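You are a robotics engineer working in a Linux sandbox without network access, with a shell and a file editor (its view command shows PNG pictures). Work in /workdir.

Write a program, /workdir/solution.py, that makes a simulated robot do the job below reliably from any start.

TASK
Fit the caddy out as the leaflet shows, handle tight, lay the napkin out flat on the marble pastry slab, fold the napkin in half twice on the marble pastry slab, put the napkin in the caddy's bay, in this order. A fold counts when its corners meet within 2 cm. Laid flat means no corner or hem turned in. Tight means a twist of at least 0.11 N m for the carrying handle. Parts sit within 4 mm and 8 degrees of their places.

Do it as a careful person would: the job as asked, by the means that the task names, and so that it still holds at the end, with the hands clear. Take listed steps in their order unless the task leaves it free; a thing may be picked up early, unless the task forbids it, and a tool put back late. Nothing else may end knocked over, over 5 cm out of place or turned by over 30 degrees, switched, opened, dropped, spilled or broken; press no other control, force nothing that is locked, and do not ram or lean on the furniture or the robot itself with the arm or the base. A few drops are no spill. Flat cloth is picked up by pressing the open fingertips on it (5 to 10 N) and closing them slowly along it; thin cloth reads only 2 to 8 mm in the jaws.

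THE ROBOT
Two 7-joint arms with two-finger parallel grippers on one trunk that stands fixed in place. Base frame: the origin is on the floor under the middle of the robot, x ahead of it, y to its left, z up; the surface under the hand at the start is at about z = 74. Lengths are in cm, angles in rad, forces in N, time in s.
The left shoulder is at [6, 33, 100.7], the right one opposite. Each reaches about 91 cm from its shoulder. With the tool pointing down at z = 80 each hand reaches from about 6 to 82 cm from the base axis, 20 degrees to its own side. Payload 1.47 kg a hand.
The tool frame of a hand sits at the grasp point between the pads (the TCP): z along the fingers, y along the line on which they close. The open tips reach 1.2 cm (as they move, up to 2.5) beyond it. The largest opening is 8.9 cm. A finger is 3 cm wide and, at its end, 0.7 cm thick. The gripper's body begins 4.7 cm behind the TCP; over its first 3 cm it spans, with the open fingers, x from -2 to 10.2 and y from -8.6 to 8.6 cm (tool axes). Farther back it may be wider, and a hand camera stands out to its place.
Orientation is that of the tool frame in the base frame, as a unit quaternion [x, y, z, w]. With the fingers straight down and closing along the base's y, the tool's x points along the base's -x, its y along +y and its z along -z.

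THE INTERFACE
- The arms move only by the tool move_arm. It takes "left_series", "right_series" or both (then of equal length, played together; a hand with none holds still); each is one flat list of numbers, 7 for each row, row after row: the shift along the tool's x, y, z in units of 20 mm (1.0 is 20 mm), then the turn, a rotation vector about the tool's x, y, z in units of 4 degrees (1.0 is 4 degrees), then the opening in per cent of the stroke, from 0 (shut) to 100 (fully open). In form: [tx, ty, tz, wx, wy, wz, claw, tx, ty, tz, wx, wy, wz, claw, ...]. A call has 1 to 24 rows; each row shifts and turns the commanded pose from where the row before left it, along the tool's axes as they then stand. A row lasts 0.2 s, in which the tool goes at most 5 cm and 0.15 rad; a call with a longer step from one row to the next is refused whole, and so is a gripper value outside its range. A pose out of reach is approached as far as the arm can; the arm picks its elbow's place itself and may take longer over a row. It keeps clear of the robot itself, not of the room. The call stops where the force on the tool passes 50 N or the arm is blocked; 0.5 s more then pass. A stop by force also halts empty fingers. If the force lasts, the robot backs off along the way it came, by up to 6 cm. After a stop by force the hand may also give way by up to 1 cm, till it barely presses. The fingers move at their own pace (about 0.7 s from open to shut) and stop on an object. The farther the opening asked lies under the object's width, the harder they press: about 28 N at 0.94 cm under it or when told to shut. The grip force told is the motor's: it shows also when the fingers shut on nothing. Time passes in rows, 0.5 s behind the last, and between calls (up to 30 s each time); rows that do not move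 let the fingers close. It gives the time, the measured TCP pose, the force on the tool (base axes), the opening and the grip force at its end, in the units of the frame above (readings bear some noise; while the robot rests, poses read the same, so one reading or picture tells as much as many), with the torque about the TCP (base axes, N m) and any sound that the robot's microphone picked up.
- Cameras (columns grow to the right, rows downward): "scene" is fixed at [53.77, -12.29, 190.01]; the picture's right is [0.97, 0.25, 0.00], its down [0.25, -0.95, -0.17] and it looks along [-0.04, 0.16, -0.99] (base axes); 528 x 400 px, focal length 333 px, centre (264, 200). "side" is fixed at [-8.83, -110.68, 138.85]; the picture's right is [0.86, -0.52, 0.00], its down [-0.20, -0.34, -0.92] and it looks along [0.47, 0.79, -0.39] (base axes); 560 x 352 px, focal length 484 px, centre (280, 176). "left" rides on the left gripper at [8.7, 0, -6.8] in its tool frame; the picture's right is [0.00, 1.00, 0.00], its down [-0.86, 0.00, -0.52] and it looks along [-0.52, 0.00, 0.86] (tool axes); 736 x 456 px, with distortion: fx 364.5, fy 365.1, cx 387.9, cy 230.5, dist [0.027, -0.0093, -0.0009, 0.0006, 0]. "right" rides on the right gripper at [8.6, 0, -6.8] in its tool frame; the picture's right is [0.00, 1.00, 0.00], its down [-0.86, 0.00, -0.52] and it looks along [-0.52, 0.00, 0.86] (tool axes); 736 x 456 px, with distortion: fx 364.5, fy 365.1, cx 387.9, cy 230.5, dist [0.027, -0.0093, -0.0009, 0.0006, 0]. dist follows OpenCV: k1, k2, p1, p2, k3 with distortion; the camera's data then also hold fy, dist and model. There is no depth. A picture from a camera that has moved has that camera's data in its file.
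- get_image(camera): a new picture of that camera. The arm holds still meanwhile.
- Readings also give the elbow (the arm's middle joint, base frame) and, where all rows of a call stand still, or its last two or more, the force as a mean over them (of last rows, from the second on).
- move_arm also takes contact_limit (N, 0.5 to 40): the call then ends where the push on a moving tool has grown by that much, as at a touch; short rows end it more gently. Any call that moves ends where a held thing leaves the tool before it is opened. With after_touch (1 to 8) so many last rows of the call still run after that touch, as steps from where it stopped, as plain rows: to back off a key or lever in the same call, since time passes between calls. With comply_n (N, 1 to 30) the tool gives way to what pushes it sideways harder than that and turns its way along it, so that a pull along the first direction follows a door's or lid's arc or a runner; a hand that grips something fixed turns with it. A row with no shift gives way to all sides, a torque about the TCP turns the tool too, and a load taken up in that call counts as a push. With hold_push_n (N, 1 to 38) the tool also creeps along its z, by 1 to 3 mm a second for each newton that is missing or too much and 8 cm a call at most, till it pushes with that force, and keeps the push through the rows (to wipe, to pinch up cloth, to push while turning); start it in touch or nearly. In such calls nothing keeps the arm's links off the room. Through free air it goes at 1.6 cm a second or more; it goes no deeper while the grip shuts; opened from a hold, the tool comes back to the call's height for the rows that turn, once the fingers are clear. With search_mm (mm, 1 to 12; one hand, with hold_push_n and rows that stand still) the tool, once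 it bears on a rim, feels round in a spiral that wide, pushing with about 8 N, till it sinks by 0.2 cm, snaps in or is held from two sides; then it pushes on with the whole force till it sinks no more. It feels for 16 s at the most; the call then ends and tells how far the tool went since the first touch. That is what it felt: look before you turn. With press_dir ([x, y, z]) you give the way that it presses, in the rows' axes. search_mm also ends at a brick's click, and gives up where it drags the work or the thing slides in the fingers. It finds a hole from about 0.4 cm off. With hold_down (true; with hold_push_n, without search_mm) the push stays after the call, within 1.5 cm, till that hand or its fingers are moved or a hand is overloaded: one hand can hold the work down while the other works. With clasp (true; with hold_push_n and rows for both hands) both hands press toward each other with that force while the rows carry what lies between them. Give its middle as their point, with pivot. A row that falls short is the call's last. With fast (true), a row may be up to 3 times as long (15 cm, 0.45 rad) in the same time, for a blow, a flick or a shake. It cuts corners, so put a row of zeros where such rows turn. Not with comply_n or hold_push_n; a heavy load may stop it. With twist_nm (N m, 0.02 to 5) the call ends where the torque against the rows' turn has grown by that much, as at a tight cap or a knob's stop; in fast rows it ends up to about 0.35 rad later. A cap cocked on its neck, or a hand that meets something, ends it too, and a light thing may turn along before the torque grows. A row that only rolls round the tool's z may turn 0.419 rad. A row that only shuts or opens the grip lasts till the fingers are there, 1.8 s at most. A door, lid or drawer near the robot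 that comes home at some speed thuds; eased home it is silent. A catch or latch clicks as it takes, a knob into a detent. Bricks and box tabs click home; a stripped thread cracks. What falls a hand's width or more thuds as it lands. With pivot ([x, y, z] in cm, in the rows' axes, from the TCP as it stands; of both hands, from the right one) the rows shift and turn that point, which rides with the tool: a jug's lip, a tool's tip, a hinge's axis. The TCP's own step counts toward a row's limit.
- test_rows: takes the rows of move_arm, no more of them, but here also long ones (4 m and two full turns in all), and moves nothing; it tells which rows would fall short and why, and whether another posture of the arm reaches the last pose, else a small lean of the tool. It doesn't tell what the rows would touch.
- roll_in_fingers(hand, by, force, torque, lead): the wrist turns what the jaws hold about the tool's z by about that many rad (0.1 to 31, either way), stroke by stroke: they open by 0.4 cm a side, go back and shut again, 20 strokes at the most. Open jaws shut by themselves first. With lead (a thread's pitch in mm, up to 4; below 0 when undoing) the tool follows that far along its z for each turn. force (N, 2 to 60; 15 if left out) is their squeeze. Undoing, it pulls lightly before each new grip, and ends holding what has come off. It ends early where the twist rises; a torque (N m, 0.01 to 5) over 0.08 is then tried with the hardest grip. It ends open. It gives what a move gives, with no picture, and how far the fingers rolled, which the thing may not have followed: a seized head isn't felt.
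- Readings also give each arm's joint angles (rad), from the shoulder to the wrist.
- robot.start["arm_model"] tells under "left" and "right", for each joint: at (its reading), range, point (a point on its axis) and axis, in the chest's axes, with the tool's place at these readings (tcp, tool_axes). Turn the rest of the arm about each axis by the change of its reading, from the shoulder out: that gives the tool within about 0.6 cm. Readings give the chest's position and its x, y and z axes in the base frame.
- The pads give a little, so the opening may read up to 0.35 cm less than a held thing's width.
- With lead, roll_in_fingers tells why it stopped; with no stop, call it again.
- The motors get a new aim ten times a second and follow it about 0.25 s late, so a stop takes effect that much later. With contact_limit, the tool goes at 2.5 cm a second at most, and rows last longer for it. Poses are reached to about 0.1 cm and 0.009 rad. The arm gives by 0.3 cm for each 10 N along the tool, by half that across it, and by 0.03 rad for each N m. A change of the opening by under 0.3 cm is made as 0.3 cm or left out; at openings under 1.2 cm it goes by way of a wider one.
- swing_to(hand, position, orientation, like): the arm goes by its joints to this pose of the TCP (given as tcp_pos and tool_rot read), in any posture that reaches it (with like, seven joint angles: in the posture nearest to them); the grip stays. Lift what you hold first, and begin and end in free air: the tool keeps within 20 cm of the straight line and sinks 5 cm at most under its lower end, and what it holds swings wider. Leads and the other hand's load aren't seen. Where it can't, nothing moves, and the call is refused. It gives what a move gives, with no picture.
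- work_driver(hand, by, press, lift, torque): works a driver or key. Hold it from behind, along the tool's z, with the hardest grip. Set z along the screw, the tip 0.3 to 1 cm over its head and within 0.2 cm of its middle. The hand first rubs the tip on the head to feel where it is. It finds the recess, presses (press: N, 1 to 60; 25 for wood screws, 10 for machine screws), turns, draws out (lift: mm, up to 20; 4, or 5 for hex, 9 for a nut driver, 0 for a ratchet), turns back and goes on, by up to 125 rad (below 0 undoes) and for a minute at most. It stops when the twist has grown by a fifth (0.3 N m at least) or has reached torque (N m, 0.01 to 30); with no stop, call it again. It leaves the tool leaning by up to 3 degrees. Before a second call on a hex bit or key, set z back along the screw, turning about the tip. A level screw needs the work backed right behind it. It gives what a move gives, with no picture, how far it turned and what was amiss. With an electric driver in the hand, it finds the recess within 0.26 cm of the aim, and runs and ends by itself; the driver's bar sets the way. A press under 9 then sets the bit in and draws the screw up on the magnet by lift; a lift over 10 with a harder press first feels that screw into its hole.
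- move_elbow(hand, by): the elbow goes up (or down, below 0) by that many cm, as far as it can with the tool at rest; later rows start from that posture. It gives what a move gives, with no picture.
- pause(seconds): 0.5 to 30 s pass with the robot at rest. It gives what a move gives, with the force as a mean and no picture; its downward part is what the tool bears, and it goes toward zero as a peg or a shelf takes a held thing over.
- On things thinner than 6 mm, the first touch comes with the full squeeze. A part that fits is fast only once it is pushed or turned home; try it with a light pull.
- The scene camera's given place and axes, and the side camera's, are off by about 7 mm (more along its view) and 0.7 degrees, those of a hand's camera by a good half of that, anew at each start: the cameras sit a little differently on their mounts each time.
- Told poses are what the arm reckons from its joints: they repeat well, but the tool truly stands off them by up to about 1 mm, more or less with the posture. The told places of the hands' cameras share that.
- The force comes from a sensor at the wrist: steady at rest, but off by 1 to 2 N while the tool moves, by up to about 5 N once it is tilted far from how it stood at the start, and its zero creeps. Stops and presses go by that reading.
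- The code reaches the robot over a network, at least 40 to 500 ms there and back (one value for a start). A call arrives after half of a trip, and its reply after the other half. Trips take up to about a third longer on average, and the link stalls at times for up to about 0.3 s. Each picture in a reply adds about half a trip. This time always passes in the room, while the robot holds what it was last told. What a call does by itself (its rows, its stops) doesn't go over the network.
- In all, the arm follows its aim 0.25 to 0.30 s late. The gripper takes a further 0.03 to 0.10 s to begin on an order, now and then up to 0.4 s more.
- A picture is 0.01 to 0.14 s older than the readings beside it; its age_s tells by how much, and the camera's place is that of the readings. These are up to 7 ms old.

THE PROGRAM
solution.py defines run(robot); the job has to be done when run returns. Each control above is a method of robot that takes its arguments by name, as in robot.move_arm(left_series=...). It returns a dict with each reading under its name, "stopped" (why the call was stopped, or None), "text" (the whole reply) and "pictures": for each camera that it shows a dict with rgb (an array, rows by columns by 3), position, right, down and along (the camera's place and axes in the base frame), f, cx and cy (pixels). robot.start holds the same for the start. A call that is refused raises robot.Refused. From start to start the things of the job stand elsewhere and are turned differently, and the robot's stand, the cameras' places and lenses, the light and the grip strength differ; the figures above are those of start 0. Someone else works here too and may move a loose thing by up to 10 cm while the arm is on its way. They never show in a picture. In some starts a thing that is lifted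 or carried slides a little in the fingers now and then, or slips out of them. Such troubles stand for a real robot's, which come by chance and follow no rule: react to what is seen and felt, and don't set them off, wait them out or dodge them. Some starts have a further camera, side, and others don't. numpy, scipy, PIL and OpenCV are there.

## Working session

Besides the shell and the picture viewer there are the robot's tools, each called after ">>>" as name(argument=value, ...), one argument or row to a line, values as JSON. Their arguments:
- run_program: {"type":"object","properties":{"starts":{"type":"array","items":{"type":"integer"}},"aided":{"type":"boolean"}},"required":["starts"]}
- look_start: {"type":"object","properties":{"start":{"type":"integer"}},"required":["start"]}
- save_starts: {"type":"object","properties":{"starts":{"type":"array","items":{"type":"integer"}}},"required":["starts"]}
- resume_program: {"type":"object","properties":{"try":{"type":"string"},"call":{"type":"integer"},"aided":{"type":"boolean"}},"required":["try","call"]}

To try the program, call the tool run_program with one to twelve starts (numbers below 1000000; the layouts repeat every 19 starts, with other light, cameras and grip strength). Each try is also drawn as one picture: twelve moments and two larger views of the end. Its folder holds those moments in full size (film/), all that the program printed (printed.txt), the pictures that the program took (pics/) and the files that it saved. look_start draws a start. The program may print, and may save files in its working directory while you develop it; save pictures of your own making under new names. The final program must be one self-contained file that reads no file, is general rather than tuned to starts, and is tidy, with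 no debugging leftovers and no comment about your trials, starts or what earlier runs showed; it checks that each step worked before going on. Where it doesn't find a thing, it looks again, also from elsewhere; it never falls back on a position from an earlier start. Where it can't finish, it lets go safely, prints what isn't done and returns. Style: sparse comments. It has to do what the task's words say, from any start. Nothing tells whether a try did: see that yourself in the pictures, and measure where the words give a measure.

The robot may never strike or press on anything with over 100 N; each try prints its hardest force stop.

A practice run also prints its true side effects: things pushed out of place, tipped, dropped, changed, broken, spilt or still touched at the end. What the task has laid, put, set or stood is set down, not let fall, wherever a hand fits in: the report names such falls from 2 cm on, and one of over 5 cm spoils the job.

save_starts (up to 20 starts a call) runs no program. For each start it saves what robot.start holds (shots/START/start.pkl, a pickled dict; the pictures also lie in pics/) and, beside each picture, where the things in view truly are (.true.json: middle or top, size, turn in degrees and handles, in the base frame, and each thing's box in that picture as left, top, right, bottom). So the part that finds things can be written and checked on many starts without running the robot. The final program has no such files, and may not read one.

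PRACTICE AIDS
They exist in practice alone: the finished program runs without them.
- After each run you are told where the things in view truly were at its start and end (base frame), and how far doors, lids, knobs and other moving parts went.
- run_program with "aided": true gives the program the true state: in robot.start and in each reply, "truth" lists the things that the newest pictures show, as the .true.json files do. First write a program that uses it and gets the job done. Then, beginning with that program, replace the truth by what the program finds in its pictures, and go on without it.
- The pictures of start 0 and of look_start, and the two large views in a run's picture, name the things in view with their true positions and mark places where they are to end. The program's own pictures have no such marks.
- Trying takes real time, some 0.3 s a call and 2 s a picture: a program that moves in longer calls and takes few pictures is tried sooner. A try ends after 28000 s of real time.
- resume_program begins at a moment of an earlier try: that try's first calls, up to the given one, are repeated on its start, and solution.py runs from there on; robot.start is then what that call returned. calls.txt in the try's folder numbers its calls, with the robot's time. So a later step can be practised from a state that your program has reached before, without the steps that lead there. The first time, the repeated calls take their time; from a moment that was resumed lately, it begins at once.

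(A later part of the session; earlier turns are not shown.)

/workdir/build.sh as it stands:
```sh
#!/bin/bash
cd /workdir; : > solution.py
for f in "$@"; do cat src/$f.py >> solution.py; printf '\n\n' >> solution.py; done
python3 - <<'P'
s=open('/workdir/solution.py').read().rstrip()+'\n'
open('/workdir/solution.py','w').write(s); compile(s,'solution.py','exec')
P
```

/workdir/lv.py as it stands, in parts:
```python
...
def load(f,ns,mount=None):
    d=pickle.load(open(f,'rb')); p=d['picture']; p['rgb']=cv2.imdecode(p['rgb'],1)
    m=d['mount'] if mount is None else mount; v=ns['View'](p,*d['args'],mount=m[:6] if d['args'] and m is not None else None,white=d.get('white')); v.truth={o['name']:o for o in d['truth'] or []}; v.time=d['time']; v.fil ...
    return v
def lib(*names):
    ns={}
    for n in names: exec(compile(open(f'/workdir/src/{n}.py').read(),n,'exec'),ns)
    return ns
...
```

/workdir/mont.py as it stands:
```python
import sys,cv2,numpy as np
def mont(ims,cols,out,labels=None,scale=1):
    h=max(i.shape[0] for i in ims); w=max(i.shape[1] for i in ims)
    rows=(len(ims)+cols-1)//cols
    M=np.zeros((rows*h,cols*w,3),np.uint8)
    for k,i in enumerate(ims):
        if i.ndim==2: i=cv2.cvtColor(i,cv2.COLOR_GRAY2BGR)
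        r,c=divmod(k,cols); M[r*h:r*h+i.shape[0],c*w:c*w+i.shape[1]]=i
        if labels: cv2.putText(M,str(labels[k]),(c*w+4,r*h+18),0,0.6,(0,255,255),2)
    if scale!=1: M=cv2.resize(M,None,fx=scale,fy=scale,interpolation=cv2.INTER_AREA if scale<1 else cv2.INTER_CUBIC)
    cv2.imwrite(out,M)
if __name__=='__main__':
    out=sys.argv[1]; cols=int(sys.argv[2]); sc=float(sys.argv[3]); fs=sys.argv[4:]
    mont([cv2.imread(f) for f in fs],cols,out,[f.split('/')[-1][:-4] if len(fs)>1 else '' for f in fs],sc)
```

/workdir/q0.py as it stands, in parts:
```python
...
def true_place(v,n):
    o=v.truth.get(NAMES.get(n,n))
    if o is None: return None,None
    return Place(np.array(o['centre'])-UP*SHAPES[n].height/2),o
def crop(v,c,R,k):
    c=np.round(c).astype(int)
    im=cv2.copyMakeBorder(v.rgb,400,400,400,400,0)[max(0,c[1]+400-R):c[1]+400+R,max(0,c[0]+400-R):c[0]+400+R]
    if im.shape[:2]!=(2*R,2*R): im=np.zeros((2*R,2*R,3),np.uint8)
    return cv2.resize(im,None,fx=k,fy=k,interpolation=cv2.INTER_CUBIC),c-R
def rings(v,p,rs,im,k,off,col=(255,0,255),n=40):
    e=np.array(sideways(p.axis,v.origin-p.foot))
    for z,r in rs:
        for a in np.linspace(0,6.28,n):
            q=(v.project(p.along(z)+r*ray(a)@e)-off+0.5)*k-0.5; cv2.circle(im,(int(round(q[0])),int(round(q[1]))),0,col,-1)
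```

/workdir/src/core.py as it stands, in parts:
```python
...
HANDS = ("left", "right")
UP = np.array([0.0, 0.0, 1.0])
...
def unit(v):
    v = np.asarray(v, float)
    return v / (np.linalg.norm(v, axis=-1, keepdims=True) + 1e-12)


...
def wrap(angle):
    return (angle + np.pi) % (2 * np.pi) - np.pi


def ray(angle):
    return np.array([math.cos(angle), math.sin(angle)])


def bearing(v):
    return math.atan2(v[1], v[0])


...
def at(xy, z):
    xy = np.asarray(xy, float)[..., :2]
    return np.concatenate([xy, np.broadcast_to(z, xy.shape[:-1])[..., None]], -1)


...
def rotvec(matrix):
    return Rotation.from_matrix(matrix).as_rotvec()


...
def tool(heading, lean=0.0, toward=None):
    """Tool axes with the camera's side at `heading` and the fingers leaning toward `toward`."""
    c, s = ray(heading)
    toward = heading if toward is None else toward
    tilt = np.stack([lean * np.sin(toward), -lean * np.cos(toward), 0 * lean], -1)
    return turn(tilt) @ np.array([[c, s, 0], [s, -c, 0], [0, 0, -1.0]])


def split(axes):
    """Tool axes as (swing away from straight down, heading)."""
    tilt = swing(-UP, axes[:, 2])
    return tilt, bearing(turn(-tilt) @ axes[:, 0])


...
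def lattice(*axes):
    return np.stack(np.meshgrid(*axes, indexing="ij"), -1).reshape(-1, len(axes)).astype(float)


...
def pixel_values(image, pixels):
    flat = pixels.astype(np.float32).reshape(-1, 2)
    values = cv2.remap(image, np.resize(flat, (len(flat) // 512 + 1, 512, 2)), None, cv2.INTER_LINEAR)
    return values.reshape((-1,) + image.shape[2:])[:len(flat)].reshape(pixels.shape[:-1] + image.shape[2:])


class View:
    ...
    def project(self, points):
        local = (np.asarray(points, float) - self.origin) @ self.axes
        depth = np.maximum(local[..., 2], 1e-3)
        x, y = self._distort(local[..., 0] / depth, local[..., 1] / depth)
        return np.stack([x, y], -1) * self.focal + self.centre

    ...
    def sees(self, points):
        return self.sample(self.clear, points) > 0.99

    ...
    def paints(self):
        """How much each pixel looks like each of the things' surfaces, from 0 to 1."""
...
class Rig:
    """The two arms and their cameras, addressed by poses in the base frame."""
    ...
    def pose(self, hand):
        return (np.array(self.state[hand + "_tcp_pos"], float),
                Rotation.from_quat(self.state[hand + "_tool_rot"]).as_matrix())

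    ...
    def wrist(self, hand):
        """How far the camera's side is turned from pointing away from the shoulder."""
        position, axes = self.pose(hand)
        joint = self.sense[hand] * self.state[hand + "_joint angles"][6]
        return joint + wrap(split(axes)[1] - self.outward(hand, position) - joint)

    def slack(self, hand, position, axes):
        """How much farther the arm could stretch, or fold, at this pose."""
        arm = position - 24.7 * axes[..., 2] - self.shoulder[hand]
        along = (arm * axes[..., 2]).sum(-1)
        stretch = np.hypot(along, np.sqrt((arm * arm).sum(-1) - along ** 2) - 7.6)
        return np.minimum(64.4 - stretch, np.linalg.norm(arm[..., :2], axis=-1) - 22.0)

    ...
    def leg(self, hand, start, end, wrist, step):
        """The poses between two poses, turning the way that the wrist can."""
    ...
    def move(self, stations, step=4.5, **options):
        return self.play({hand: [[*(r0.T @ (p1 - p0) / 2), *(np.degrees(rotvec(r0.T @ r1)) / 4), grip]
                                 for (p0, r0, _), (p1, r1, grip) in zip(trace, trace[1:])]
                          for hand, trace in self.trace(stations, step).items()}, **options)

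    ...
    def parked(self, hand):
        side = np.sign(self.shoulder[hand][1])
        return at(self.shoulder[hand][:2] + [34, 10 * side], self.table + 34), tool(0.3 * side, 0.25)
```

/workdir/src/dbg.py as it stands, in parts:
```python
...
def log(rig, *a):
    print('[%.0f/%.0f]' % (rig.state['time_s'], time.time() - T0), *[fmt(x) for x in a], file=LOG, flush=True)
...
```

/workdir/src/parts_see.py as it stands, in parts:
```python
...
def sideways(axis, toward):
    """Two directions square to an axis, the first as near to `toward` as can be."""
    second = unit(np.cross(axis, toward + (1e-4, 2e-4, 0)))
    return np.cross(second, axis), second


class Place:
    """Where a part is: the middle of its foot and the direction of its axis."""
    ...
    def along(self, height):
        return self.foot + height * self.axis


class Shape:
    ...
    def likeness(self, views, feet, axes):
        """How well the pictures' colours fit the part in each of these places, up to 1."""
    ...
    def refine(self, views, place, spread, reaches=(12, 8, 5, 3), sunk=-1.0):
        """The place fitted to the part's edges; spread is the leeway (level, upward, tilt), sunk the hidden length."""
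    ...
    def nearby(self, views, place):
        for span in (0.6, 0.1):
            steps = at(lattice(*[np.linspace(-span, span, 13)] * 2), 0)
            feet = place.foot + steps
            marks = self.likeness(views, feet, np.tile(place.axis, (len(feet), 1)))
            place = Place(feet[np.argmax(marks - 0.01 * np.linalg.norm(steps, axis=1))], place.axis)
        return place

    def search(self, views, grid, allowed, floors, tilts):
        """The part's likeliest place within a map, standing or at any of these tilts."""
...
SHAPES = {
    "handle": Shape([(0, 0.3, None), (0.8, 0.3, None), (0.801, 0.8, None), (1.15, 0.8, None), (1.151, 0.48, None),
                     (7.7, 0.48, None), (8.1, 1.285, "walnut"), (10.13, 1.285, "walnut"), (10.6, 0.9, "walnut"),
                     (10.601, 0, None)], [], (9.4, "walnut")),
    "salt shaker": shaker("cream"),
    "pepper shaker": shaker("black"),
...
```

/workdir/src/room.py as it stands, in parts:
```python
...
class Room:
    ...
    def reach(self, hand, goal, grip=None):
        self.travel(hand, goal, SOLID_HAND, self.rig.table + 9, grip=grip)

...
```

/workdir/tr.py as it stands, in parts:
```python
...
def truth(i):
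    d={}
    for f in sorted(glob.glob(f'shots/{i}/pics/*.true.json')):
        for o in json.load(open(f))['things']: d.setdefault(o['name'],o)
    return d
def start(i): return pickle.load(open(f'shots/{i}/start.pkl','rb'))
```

```bash
cd /workdir && cat > src/exp6.py <<'E'
def run(robot):
    rig = Rig(robot); rng = np.random.default_rng(int(robot.start['left_tcp_pos'][0] * 100))
    rig.move([{hand: rig.parked(hand) for hand in HANDS}])
    out = []
    for k in range(160):
        hand = HANDS[k % 2]; sh = rig.shoulder[hand]; side = np.sign(sh[1])
        az = side * rng.uniform(-1.1, 0.6); z = rig.table + rng.choice([2, 2, 10, 20, 35, 45])
        axes = tool(az + rng.uniform(-2.4, 2.4), rng.choice([0, 0.2, 0.4, 0.7]), az + rng.uniform(-3.14, 3.14))
        inward = k % 8 > 5
        rs = np.arange(45, 100, 0.1) if not inward else np.arange(45, 5, -0.1)
        ps = at(sh[:2] + rs[:, None] * ray(az), z); sl = rig.slack(hand, ps, axes)
        if sl.max() < 3: continue
        i = np.flatnonzero(sl > 0)[-1]; r0 = rs[i]; sg = -1 if inward else 1
        p0, a0 = rig.pose(hand)
        n, pose_at, _ = rig.leg(hand, (p0, a0), (at(sh[:2] + (r0 - sg * 9) * ray(az), z), axes), rig.wrist(hand), 100)
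        poses = [(p0, a0)] + [pose_at(t) for t in np.linspace(0, 1, 7)[1:]] + [(at(sh[:2] + (r0 + sg * d) * ray(az), z), axes) for d in np.arange(-8, 10)]
        rows = [v for (p, r), (q, s) in zip(poses, poses[1:]) for v in (*(r.T @ (q - p) / 2), *(np.degrees(rotvec(r.T @ s)) / 4), 100)]
        try: rep = robot.test_rows(**{hand + '_series': [float(v) for v in rows]})
        except robot.Refused as e: rep = {'text': 'REFUSED ' + str(e)}
        out.append(dict(hand=hand, poses=poses[1:], text=rep['text'], keys=list(rep), inward=inward, sh=sh))
    pickle.dump(out, open('reach.pkl', 'wb'))
E
./build.sh core dbg exp6
```

```text
(no output)
```

>>> run_program(
  starts=[0,1],
)

```text
start 0: the program ran to its end; ended at 21 s after 156 calls; force stops 0; side effects: none; picture: runs/010_start0/film.png
truly, at the start (base frame, cm): table caddy middle [49.7, 17.4, 75.9], turned -173.0 degrees; salt shaker middle [47.1, 45.4, 78.3], turned 26.0 degrees; pepper shaker middle [29.7, 27.0, 78.3], turned -6.0 degrees; toothpick holder middle [54.3, 36.6, 78.1], turned -55.0 degrees; mustard pot middle [40.3, 42.1, 77.1], turned 21.0 degrees; mustard pot lid middle [48.0, 36.5, 76.3], turned -90.0 degrees; carrying handle middle [54.0, 42.7, 81.1], turned -90.0 degrees; napkin middle [59.7, -26.4, 75.8], its own corners [[60.0, -35.2, 74.1], [51.9, -27.5, 74.2], [65.6, -15.0, 74.1], [74.9, -27.7, 74.1]], 31% lying open; marble pastry slab top [49.5, -19.5, 74.0], turned 90.0 degrees; caddy's bay top [49.3, 20.3, 75.6], turned -173.0 degrees; small maple board middle [43.5, 25.5, 74.5], turned -90.0 degrees; handle block middle [54.0, 42.7, 75.8], turned -90.0 degrees
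truly, at the end (base frame, cm): table caddy middle [49.7, 17.4, 75.9], turned -173.0 degrees; salt shaker middle [47.1, 45.4, 78.3], turned 26.0 degrees; pepper shaker middle [29.7, 27.0, 78.3], turned -6.0 degrees; toothpick holder middle [54.3, 36.6, 78.1], turned -55.0 degrees; mustard pot middle [40.3, 42.1, 77.1], turned 21.0 degrees; mustard pot lid middle [48.0, 36.5, 76.3], turned -90.0 degrees; carrying handle middle [54.0, 42.7, 81.1], turned -90.0 degrees; napkin middle [59.7, -26.4, 75.8], its own corners [[60.0, -35.2, 74.1], [51.9, -27.5, 74.2], [65.6, -15.0, 74.1], [74.9, -27.7, 74.1]], 31% lying open; marble pastry slab top [49.5, -19.5, 74.0], turned 90.0 degrees; caddy's bay top [49.3, 20.3, 75.6], turned -173.0 degrees; handle block middle [54.0, 42.7, 75.8], turned -90.0 degrees; small maple board middle [43.5, 25.5, 74.5], turned -90.0 degrees

start 1: the program ran to its end; ended at 18 s after 158 calls; force stops 0; side effects: none; picture: runs/010_start1/film.png
truly, at the start (base frame, cm): table caddy middle [45.3, 9.7, 75.9], turned 100.0 degrees; salt shaker middle [32.1, 31.8, 78.3], turned -94.0 degrees; pepper shaker middle [45.2, 40.8, 78.3], turned -84.0 degrees; toothpick holder middle [46.7, 32.3, 78.1], turned -175.0 degrees; mustard pot middle [39.0, 41.3, 77.1], turned 57.0 degrees; mustard pot lid middle [52.0, 31.1, 76.3], turned -105.0 degrees; carrying handle middle [54.0, 37.1, 81.1], turned -94.0 degrees; napkin middle [63.1, -35.7, 76.1], its own corners [[63.4, -43.3, 74.1], [55.5, -37.3, 74.1], [71.4, -27.0, 74.1], [77.2, -37.8, 74.1]], 26% lying open; marble pastry slab top [49.5, -24.5, 74.0], turned 90.0 degrees; caddy's bay top [48.1, 10.2, 75.6], turned 100.0 degrees; small maple board middle [42.4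, 20.6, 74.5], turned -94.0 degrees; handle block middle [54.0, 37.1, 75.8], turned -94.0 degrees; caddy leaflet middle [78.8, 20.1, 87.3], turned -83.0 degrees
truly, at the end (base frame, cm): table caddy middle [45.3, 9.7, 75.9], turned 100.0 degrees; salt shaker middle [32.1, 31.8, 78.3], turned -94.0 degrees; pepper shaker middle [45.2, 40.8, 78.3], turned -84.0 degrees; toothpick holder middle [46.7, 32.3, 78.1], turned -175.0 degrees; mustard pot middle [39.0, 41.3, 77.1], turned 57.0 degrees; mustard pot lid middle [52.0, 31.1, 76.3], turned -105.0 degrees; carrying handle middle [54.0, 37.1, 81.1], turned -94.0 degrees; napkin middle [63.1, -35.7, 76.1], its own corners [[63.4, -43.3, 74.1], [55.5, -37.3, 74.1], [71.4, -27.0, 74.1], [77.2, -37.8, 74.1]], 26% lying open; marble pastry slab top [49.5, -24.5, 74.0], turned 90.0 degrees; caddy's bay top [48.1, 10.2, 75.6], turned 100.0 degrees; handle block middle [54.0, 37.1, 75.8], turned -94.0 degrees; small maple board middle [42.4, 20.6, 74.5], turned -94.0 degrees
```

```bash
cd /workdir && cat > r1.py <<'E'
from lv import *
import re
ns=lib('core'); globals().update(ns)
D=pickle.load(open('runs/010_start0/reach.pkl','rb'))+pickle.load(open('runs/010_start1/reach.pkl','rb'))
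for d in D[:6]: print(d['keys'],d['inward'],d['text'][:700]); print()
E
python3 r1.py
```

```text
['stopped', 'text', 'left hand would fall short', 'pictures'] False left hand would fall short: row 16, 17, 18, 19, 20, 21, 22, 23, 24 (row 16: the arm is stretched; short by 0.5 cm and 0.0 rad; no clear posture reaches the last pose from here)

['stopped', 'text', 'right hand would fall short', 'pictures'] False right hand would fall short: row 17, 18, 19, 20, 21, 22, 23, 24 (row 17: the arm is stretched; short by 1.1 cm and 0.0 rad; no clear posture reaches the last pose from here; it does with the tool turned by [-0.035, -0.506, 0.105] rad about the base axes)

['stopped', 'text', 'left hand would fall short', 'pictures'] False left hand would fall short: row 16, 17, 18, 19, 20, 21, 22, 23, 24 (row 16: the arm is stretched; short by 0.4 cm and 0.0 rad; no clear posture reaches the last pose from here; it does with the tool turned by [-0.175, -0.401, 0.279] rad about the base axes)

['stopped', 'text', 'right hand would fall short', 'pictures'] False right hand would fall short: row 16, 17, 18, 19, 20, 21, 22, 23, 24 (row 16: the arm is stretched; short by 0.4 cm and 0.0 rad; no clear posture reaches the last pose from here; it does with the tool turned by [-0.07, -0.489, -0.175] rad about the base axes)

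['stopped', 'text', 'left hand would fall short', 'pictures'] False left hand would fall short: row 16, 17, 18, 19, 20, 21, 22, 23, 24 (row 16: the arm is stretched; short by 0.3 cm and 0.0 rad; no clear posture reaches the last pose from here)

['stopped', 'text', 'right hand would fall short', 'pictures'] False right hand would fall short: row 17, 18, 19, 20, 21, 22, 23, 24 (row 17: the arm is stretched; short by 1.1 cm and 0.0 rad; no clear posture reaches the last pose from here; it does with the tool turned by [-0.175, -0.454, -0.175] rad about the base axes)
```

```bash
cd /workdir && cat > r1.py <<'E'
from lv import *
import re,collections
ns=lib('core'); globals().update(ns)
D=pickle.load(open('runs/010_start0/reach.pkl','rb'))+pickle.load(open('runs/010_start1/reach.pkl','rb'))
class R: pass
r=R(); 
out=collections.defaultdict(list)
for d in D:
    r.shoulder={d['hand']:d['sh']}
    m=re.search(r'\(row (\d+): (.*?); short by ([\d.]+) cm and ([\d.]+) rad',d['text'])
    if not m: out[(d['inward'],'ok')].append(round(float(Rig.slack(r,d['hand'],*d['poses'][-1])),1)); continue
    k=int(m[1])-1; p,a=d['poses'][k]; s=float(Rig.slack(r,d['hand'],p,a))
    why=re.sub(r'\(1 is.*','',m[2])
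    out[(d['inward'],why)].append(round(s,1))
    if s>0.5:
        arm=p-24.7*a[:,2]-d['sh']
        print(d['hand'],k+1,why,m[3],m[4],'slack %.1f'%s,'p',np.round(p-d['sh']),'wrist',np.round(arm),'tilt',np.round(split(a)[0][:2],2),'w %.1f'%wrap(split(a)[1]-bearing(p-d['sh'])))
for k,v in out.items(): print(k,len(v),np.percentile(v,[0,10,50,90,100]))
E
python3 r1.py
```

```text
right 13 the arm would meet the robot's body 0.4 0.0 slack 1.5 p [ 11.  -7. -25.] wrist [  8. -22.  -6.] tilt [ 0.68 -0.15] w -2.2
right 13 the arm would meet the robot's body 0.6 0.0 slack 1.6 p [ 13.   1. -25.] wrist [ 19. -14.  -6.] tilt [0.64 0.29] w -2.2
left 7 the arm would meet the robot's body 0.5 0.0 slack 8.0 p [ 13. -22. -25.] wrist [ 15. -26.  -0.] tilt [0.17 0.1 ] w 0.8
right 12 the arm would meet the robot's body 0.5 0.0 slack 3.0 p [  8.  -5. -25.] wrist [ 22. -12.  -6.] tilt [0.32 0.62] w -0.2
left 12 the arm would meet the robot's body 0.4 0.0 slack 2.8 p [10. -3. -7.] wrist [ 18. -17.  12.] tilt [0.59 0.38] w -0.5
left 10 the arm would meet the robot's body 0.7 0.0 slack 5.0 p [ 11.  -1. -17.] wrist [27. -3.  2.] tilt [0.1  0.69] w 1.5
left 7 the arm would meet the robot's body 1.0 0.0 slack 6.2 p [ 14. -16. -25.] wrist [  3. -28.  -6.] tilt [ 0.53 -0.46] w -1.4
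right 11 the arm would meet the robot's body 1.1 0.0 slack 4.0 p [ 10.   2. -17.] wrist [25.  7.  2.] tilt [-0.21  0.67] w 0.9
(False, 'the arm is stretched') 230 [-1.9 -1.5 -0.9 -0.8 -0.7]
(True, 'joint 4 at its end ') 12 [-6.   -5.88 -5.   -4.9  -4.9 ]
(True, "the arm would meet the robot's body") 26 [-8.6  -6.55 -3.8   4.5   8.  ]
(True, 'ok') 39 [-9.   -8.9  -8.7  -5.92 -5.  ]
(True, 'joint 2, 4 at its end ') 3 [-8.9 -8.9 -8.9 -8.1 -7.9]
```

```bash
cd /workdir && head -5 runs/009_start169/log.txt | cut -c1-200; cat > s1.py <<'E'
from q0 import *
ims=[]
for s,ks in ((169,(10,11,12)),(25,(13,14,15))):
    for k in ks:
        v=load(f'runs/009_start{s}/view_{k:03d}_left.pkl',ns); ims.append(v.rgb[...,::-1])
mont(ims,3,'/tmp/a.png',scale=0.8)
E
python3 s1.py
```

```text
[54/68] survey [44.44, -14.54] 0.0 74.02 leaf [[78.47, 36.8], -22.72] 0.4000000059604645 {'left': [0.3, 0.14, -0.14, 0.0, -0.0, -0.0], 'right': [0.27, -0.0, 0.67, 0.01, -0.01, -0.0]} {'left': [240.160
[54/69] caddy [0.72, 0.96] [[39.08, 22.94], -86.91] {'centre': [39.2, 23.1, 75.9], 'yaw': -87.0, 'tilt': 0, 'foot_top_z': [75.0, 76.8]}
[69/88] found 12 handle [4.19, 54.29, 75.68] 0.49 0.63 ERR [[-44.11, 5.99, -0.12], 0]
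[69/89]  hint [71.25, 13.69, 76.73] [-0.99, 0.13, -0.03] 0.56 0.67 ERR [[17.7, -33.9, -4.51], 0]
[69/89] found 12 salt shaker [25.51, 41.74, 74.94] 0.84 0.84 ERR [[-0.29, -0.06, -0.06], 0]
```

View /tmp/a.png

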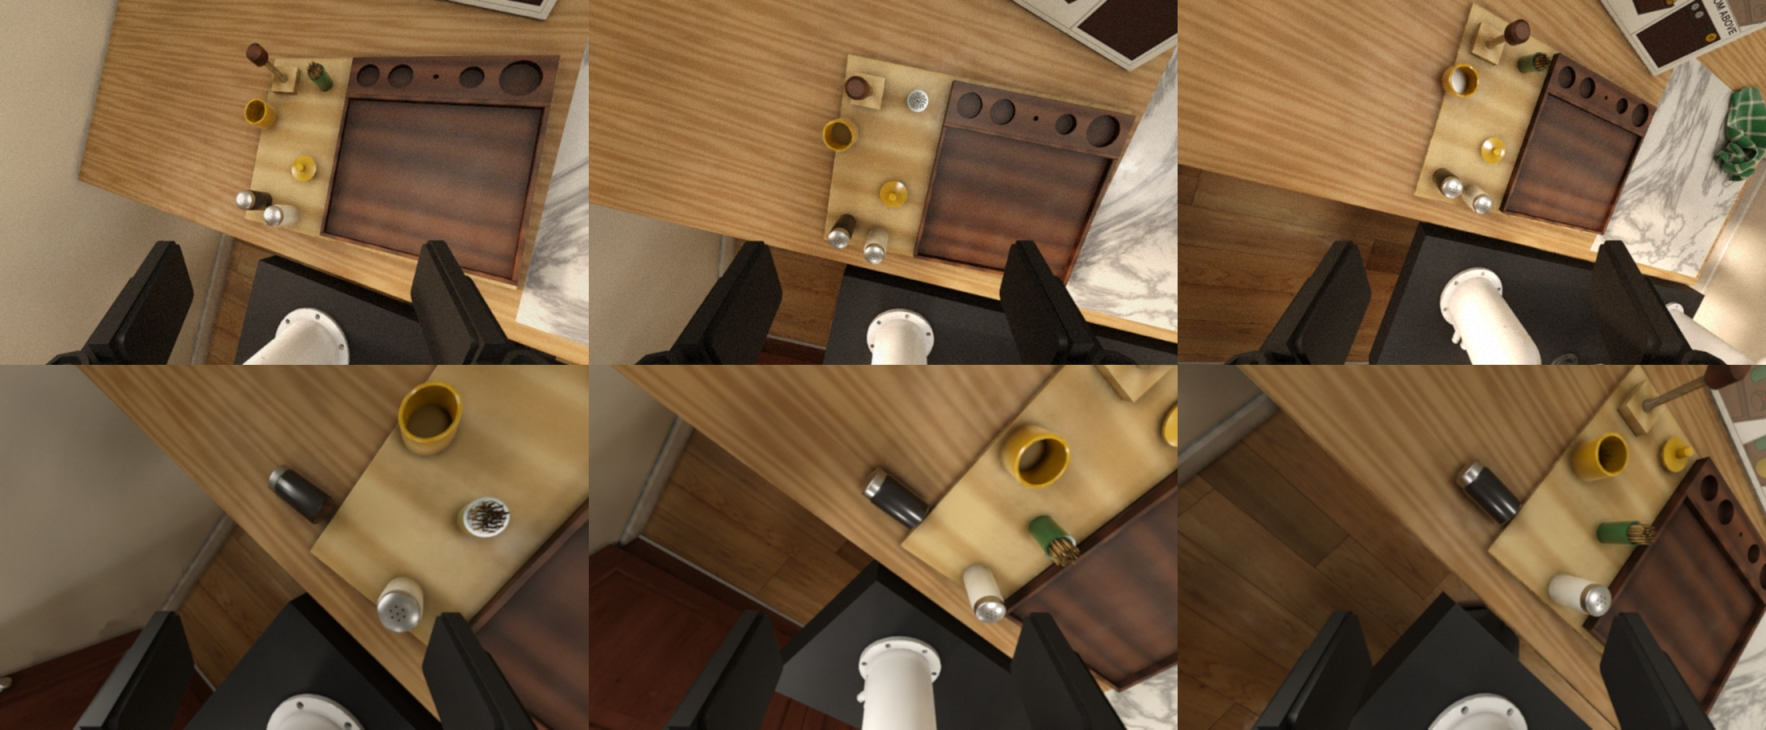

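```bash
cd /workdir && cat > s1.py <<'E'
from q0 import *
import time
vs=[load(f'runs/009_start169/view_{k:03d}_left.pkl',ns) for k in (10,11,12)]
p,o=true_place(vs[1],'handle'); sh=SHAPES['handle']
print(p.foot, sh.likeness(vs,p.foot[None],p.axis[None]), [sh.likeness([v],p.foot[None],p.axis[None]) for v in vs])
q=sh.refine(vs,sh.nearby(vs,p),(1.0,0.5,0.002),(7,5,3.5,2.5)); print(q.foot,q.edges,q.score)
ims=[]
for v in vs: ims.append((v.paints['walnut']*255).astype(np.uint8))
vs=[load(f'runs/009_start25/view_{k:03d}_left.pkl',ns) for k in (13,14,15)]
o=vs[1].truth['pepper shaker']; print(o); sh=SHAPES['pepper shaker']
ax=unit([-0.12,0.98,0]); p=Place(np.array(o['centre'])-3.3*ax,ax)
q=sh.refine(vs,sh.nearby(vs,p),(1.0,0.5,0.2),(7,5,3.5,2.5)); print(q.foot,q.axis,q.edges,q.score,sh.likeness(vs,p.foot[None],p.axis[None]))
for v in vs:
    im=(np.dstack([v.paints['silver'],v.paints['black'],v.paints['dark']])*255).astype(np.uint8); ims.append(im)
for v in vs:
    im,off=crop(v,v.project(o['centre']),56,6); rings(v,q,sh.profile,im,6,off); ims.append(im[100:556,:,::-1])
mont(ims,3,'/tmp/a.png',scale=0.8)
E
python3 s1.py
```

```text
[48.3    48.3    75.7995] [0.73908324] [array([0.75349392]), array([0.57091897]), array([0.59730154])]
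[48.10996482 48.24961728 75.79850692] 0.9626885172580225 0.7801084784187473
{'name': 'pepper shaker', 'centre': [26.6, 52.4, 75.7], 'size': [3.4, 3.4, 6.6], 'yaw': -176.0, 'tilt': 90, 'foot_top_z': [73.7, 77.6]}
[26.95525507 48.61611063 76.06576117] [-0.13090176  0.95914132 -0.25082394] 0.5078920413916362 0.4000134297596519 [0.05092505]
```

View /tmp/a.png

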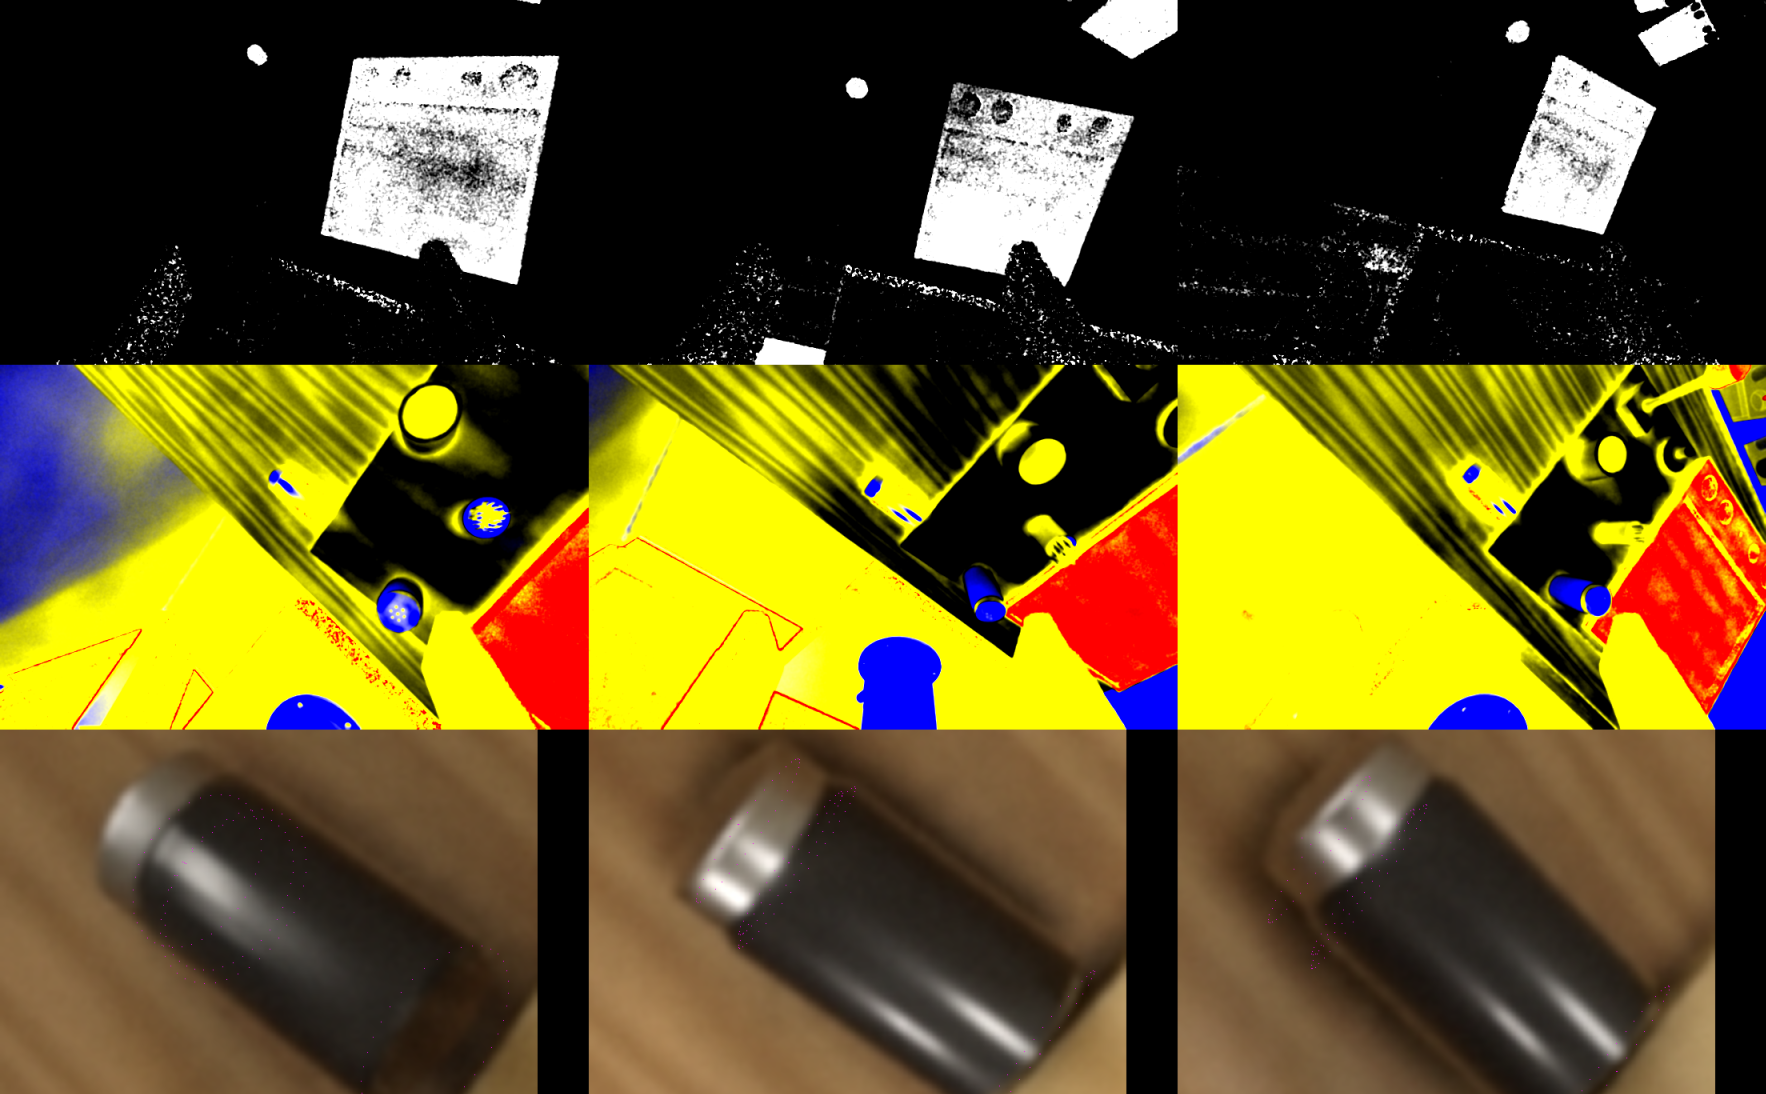

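```bash
cd /workdir && cat > s2.py <<'E'
from q0 import *
ALL=[25,26,37,41,84,106,126,146,169,205,306]
H=np.zeros((2,3,200,200))
def feats(v,px):
    c=np.log(pixel_values(v.soft,px)/np.float32(v.white)); return np.stack([c[:,1],c[:,0]-c[:,1],c[:,2]-c[:,1]],1)
A=[];B=[]
for s in ALL:
    for f in sorted(glob.glob(f'runs/009_start{s}/view_*_left.pkl'))[5:22]:
        v=load(f,ns)
        if v.white is None or 'pepper shaker' not in v.truth: continue
        o=v.truth['pepper shaker']; ax=unit([-0.07,0.99,0]) if o['tilt']>80 else UP
        p=Place(np.array(o['centre'])-3.3*ax,ax); e=np.array(sideways(ax,v.origin-p.foot))
        if abs(unit(v.origin-p.foot)@ax)>0.93: continue
        pts=np.array([p.along(z)+1.68*ray(a)@e for z in np.linspace(1.6,4.2,6) for a in np.linspace(-0.7,0.7,5)])
        ok=v.sees(pts)
        if ok.sum()<20: continue
        F=feats(v,v.project(pts[ok])); A.append((s,*np.median(F,0),*np.percentile(F[:,2],[20]),*np.percentile(F[:,1],[80])))
    v=load(f'runs/009_start{s}/view_011_left.pkl',ns)
    g=at(lattice(np.arange(26,60,1.),np.arange(56,66,1.)),74); F=feats(v,v.project(g[v.sees(g)])); B.append((s,*np.median(F,0),np.percentile(F[:,0],5),np.percentile(F[:,2],95)))
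A=np.array(A); np.set_printoptions(precision=2,suppress=True,linewidth=150)
for s in ALL: print(s,len(A[A[:,0]==s]),np.median(A[A[:,0]==s],0)[1:],'min blue',A[A[:,0]==s][:,3].min(initial=0).round(2))
print(np.array(B))
E
python3 s2.py
```

```text
25 12 [-1.7   0.07 -0.07 -0.14  0.12] min blue -0.11
26 10 [-1.93  0.26 -0.43 -0.47  0.29] min blue -0.47
37 7 [-1.81  0.29 -0.3  -0.42  0.35] min blue -0.51
41 3 [-1.81  0.32 -0.43 -0.5   0.35] min blue -0.44
84 11 [-1.85  0.24 -0.37 -0.43  0.31] min blue -0.49
106 9 [-1.92  0.23 -0.22 -0.29  0.28] min blue -0.47
126 6 [-1.7   0.28 -0.38 -0.45  0.32] min blue -0.45
146 3 [-1.81  0.28 -0.41 -0.46  0.33] min blue -0.48
169 7 [-1.72  0.27 -0.48 -0.51  0.3 ] min blue -0.53
205 5 [-2.29  0.27 -0.24 -0.33  0.35] min blue -0.53
306 9 [-1.9   0.23 -0.34 -0.4   0.3 ] min blue -0.48
[[ 25.    -0.73   0.25  -0.43  -0.85  -0.39]
 [ 26.    -0.74   0.21  -0.37  -0.85  -0.32]
 [ 37.    -0.45   0.23  -0.37  -0.55  -0.32]
 [ 41.    -0.62   0.32  -0.42  -0.75  -0.33]
 [ 84.    -0.48   0.24  -0.37  -0.57  -0.32]
 [106.    -0.7    0.26  -0.42  -0.82  -0.34]
 [126.    -0.31   0.2   -0.31  -0.44  -0.27]
 [146.    -0.52   0.23  -0.35  -0.63  -0.3 ]
 [169.    -0.59   0.24  -0.39  -0.7   -0.35]
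 [205.    -0.57   0.24  -0.4   -0.66  -0.36]
 [306.    -0.7    0.27  -0.43  -0.83  -0.38]]
```

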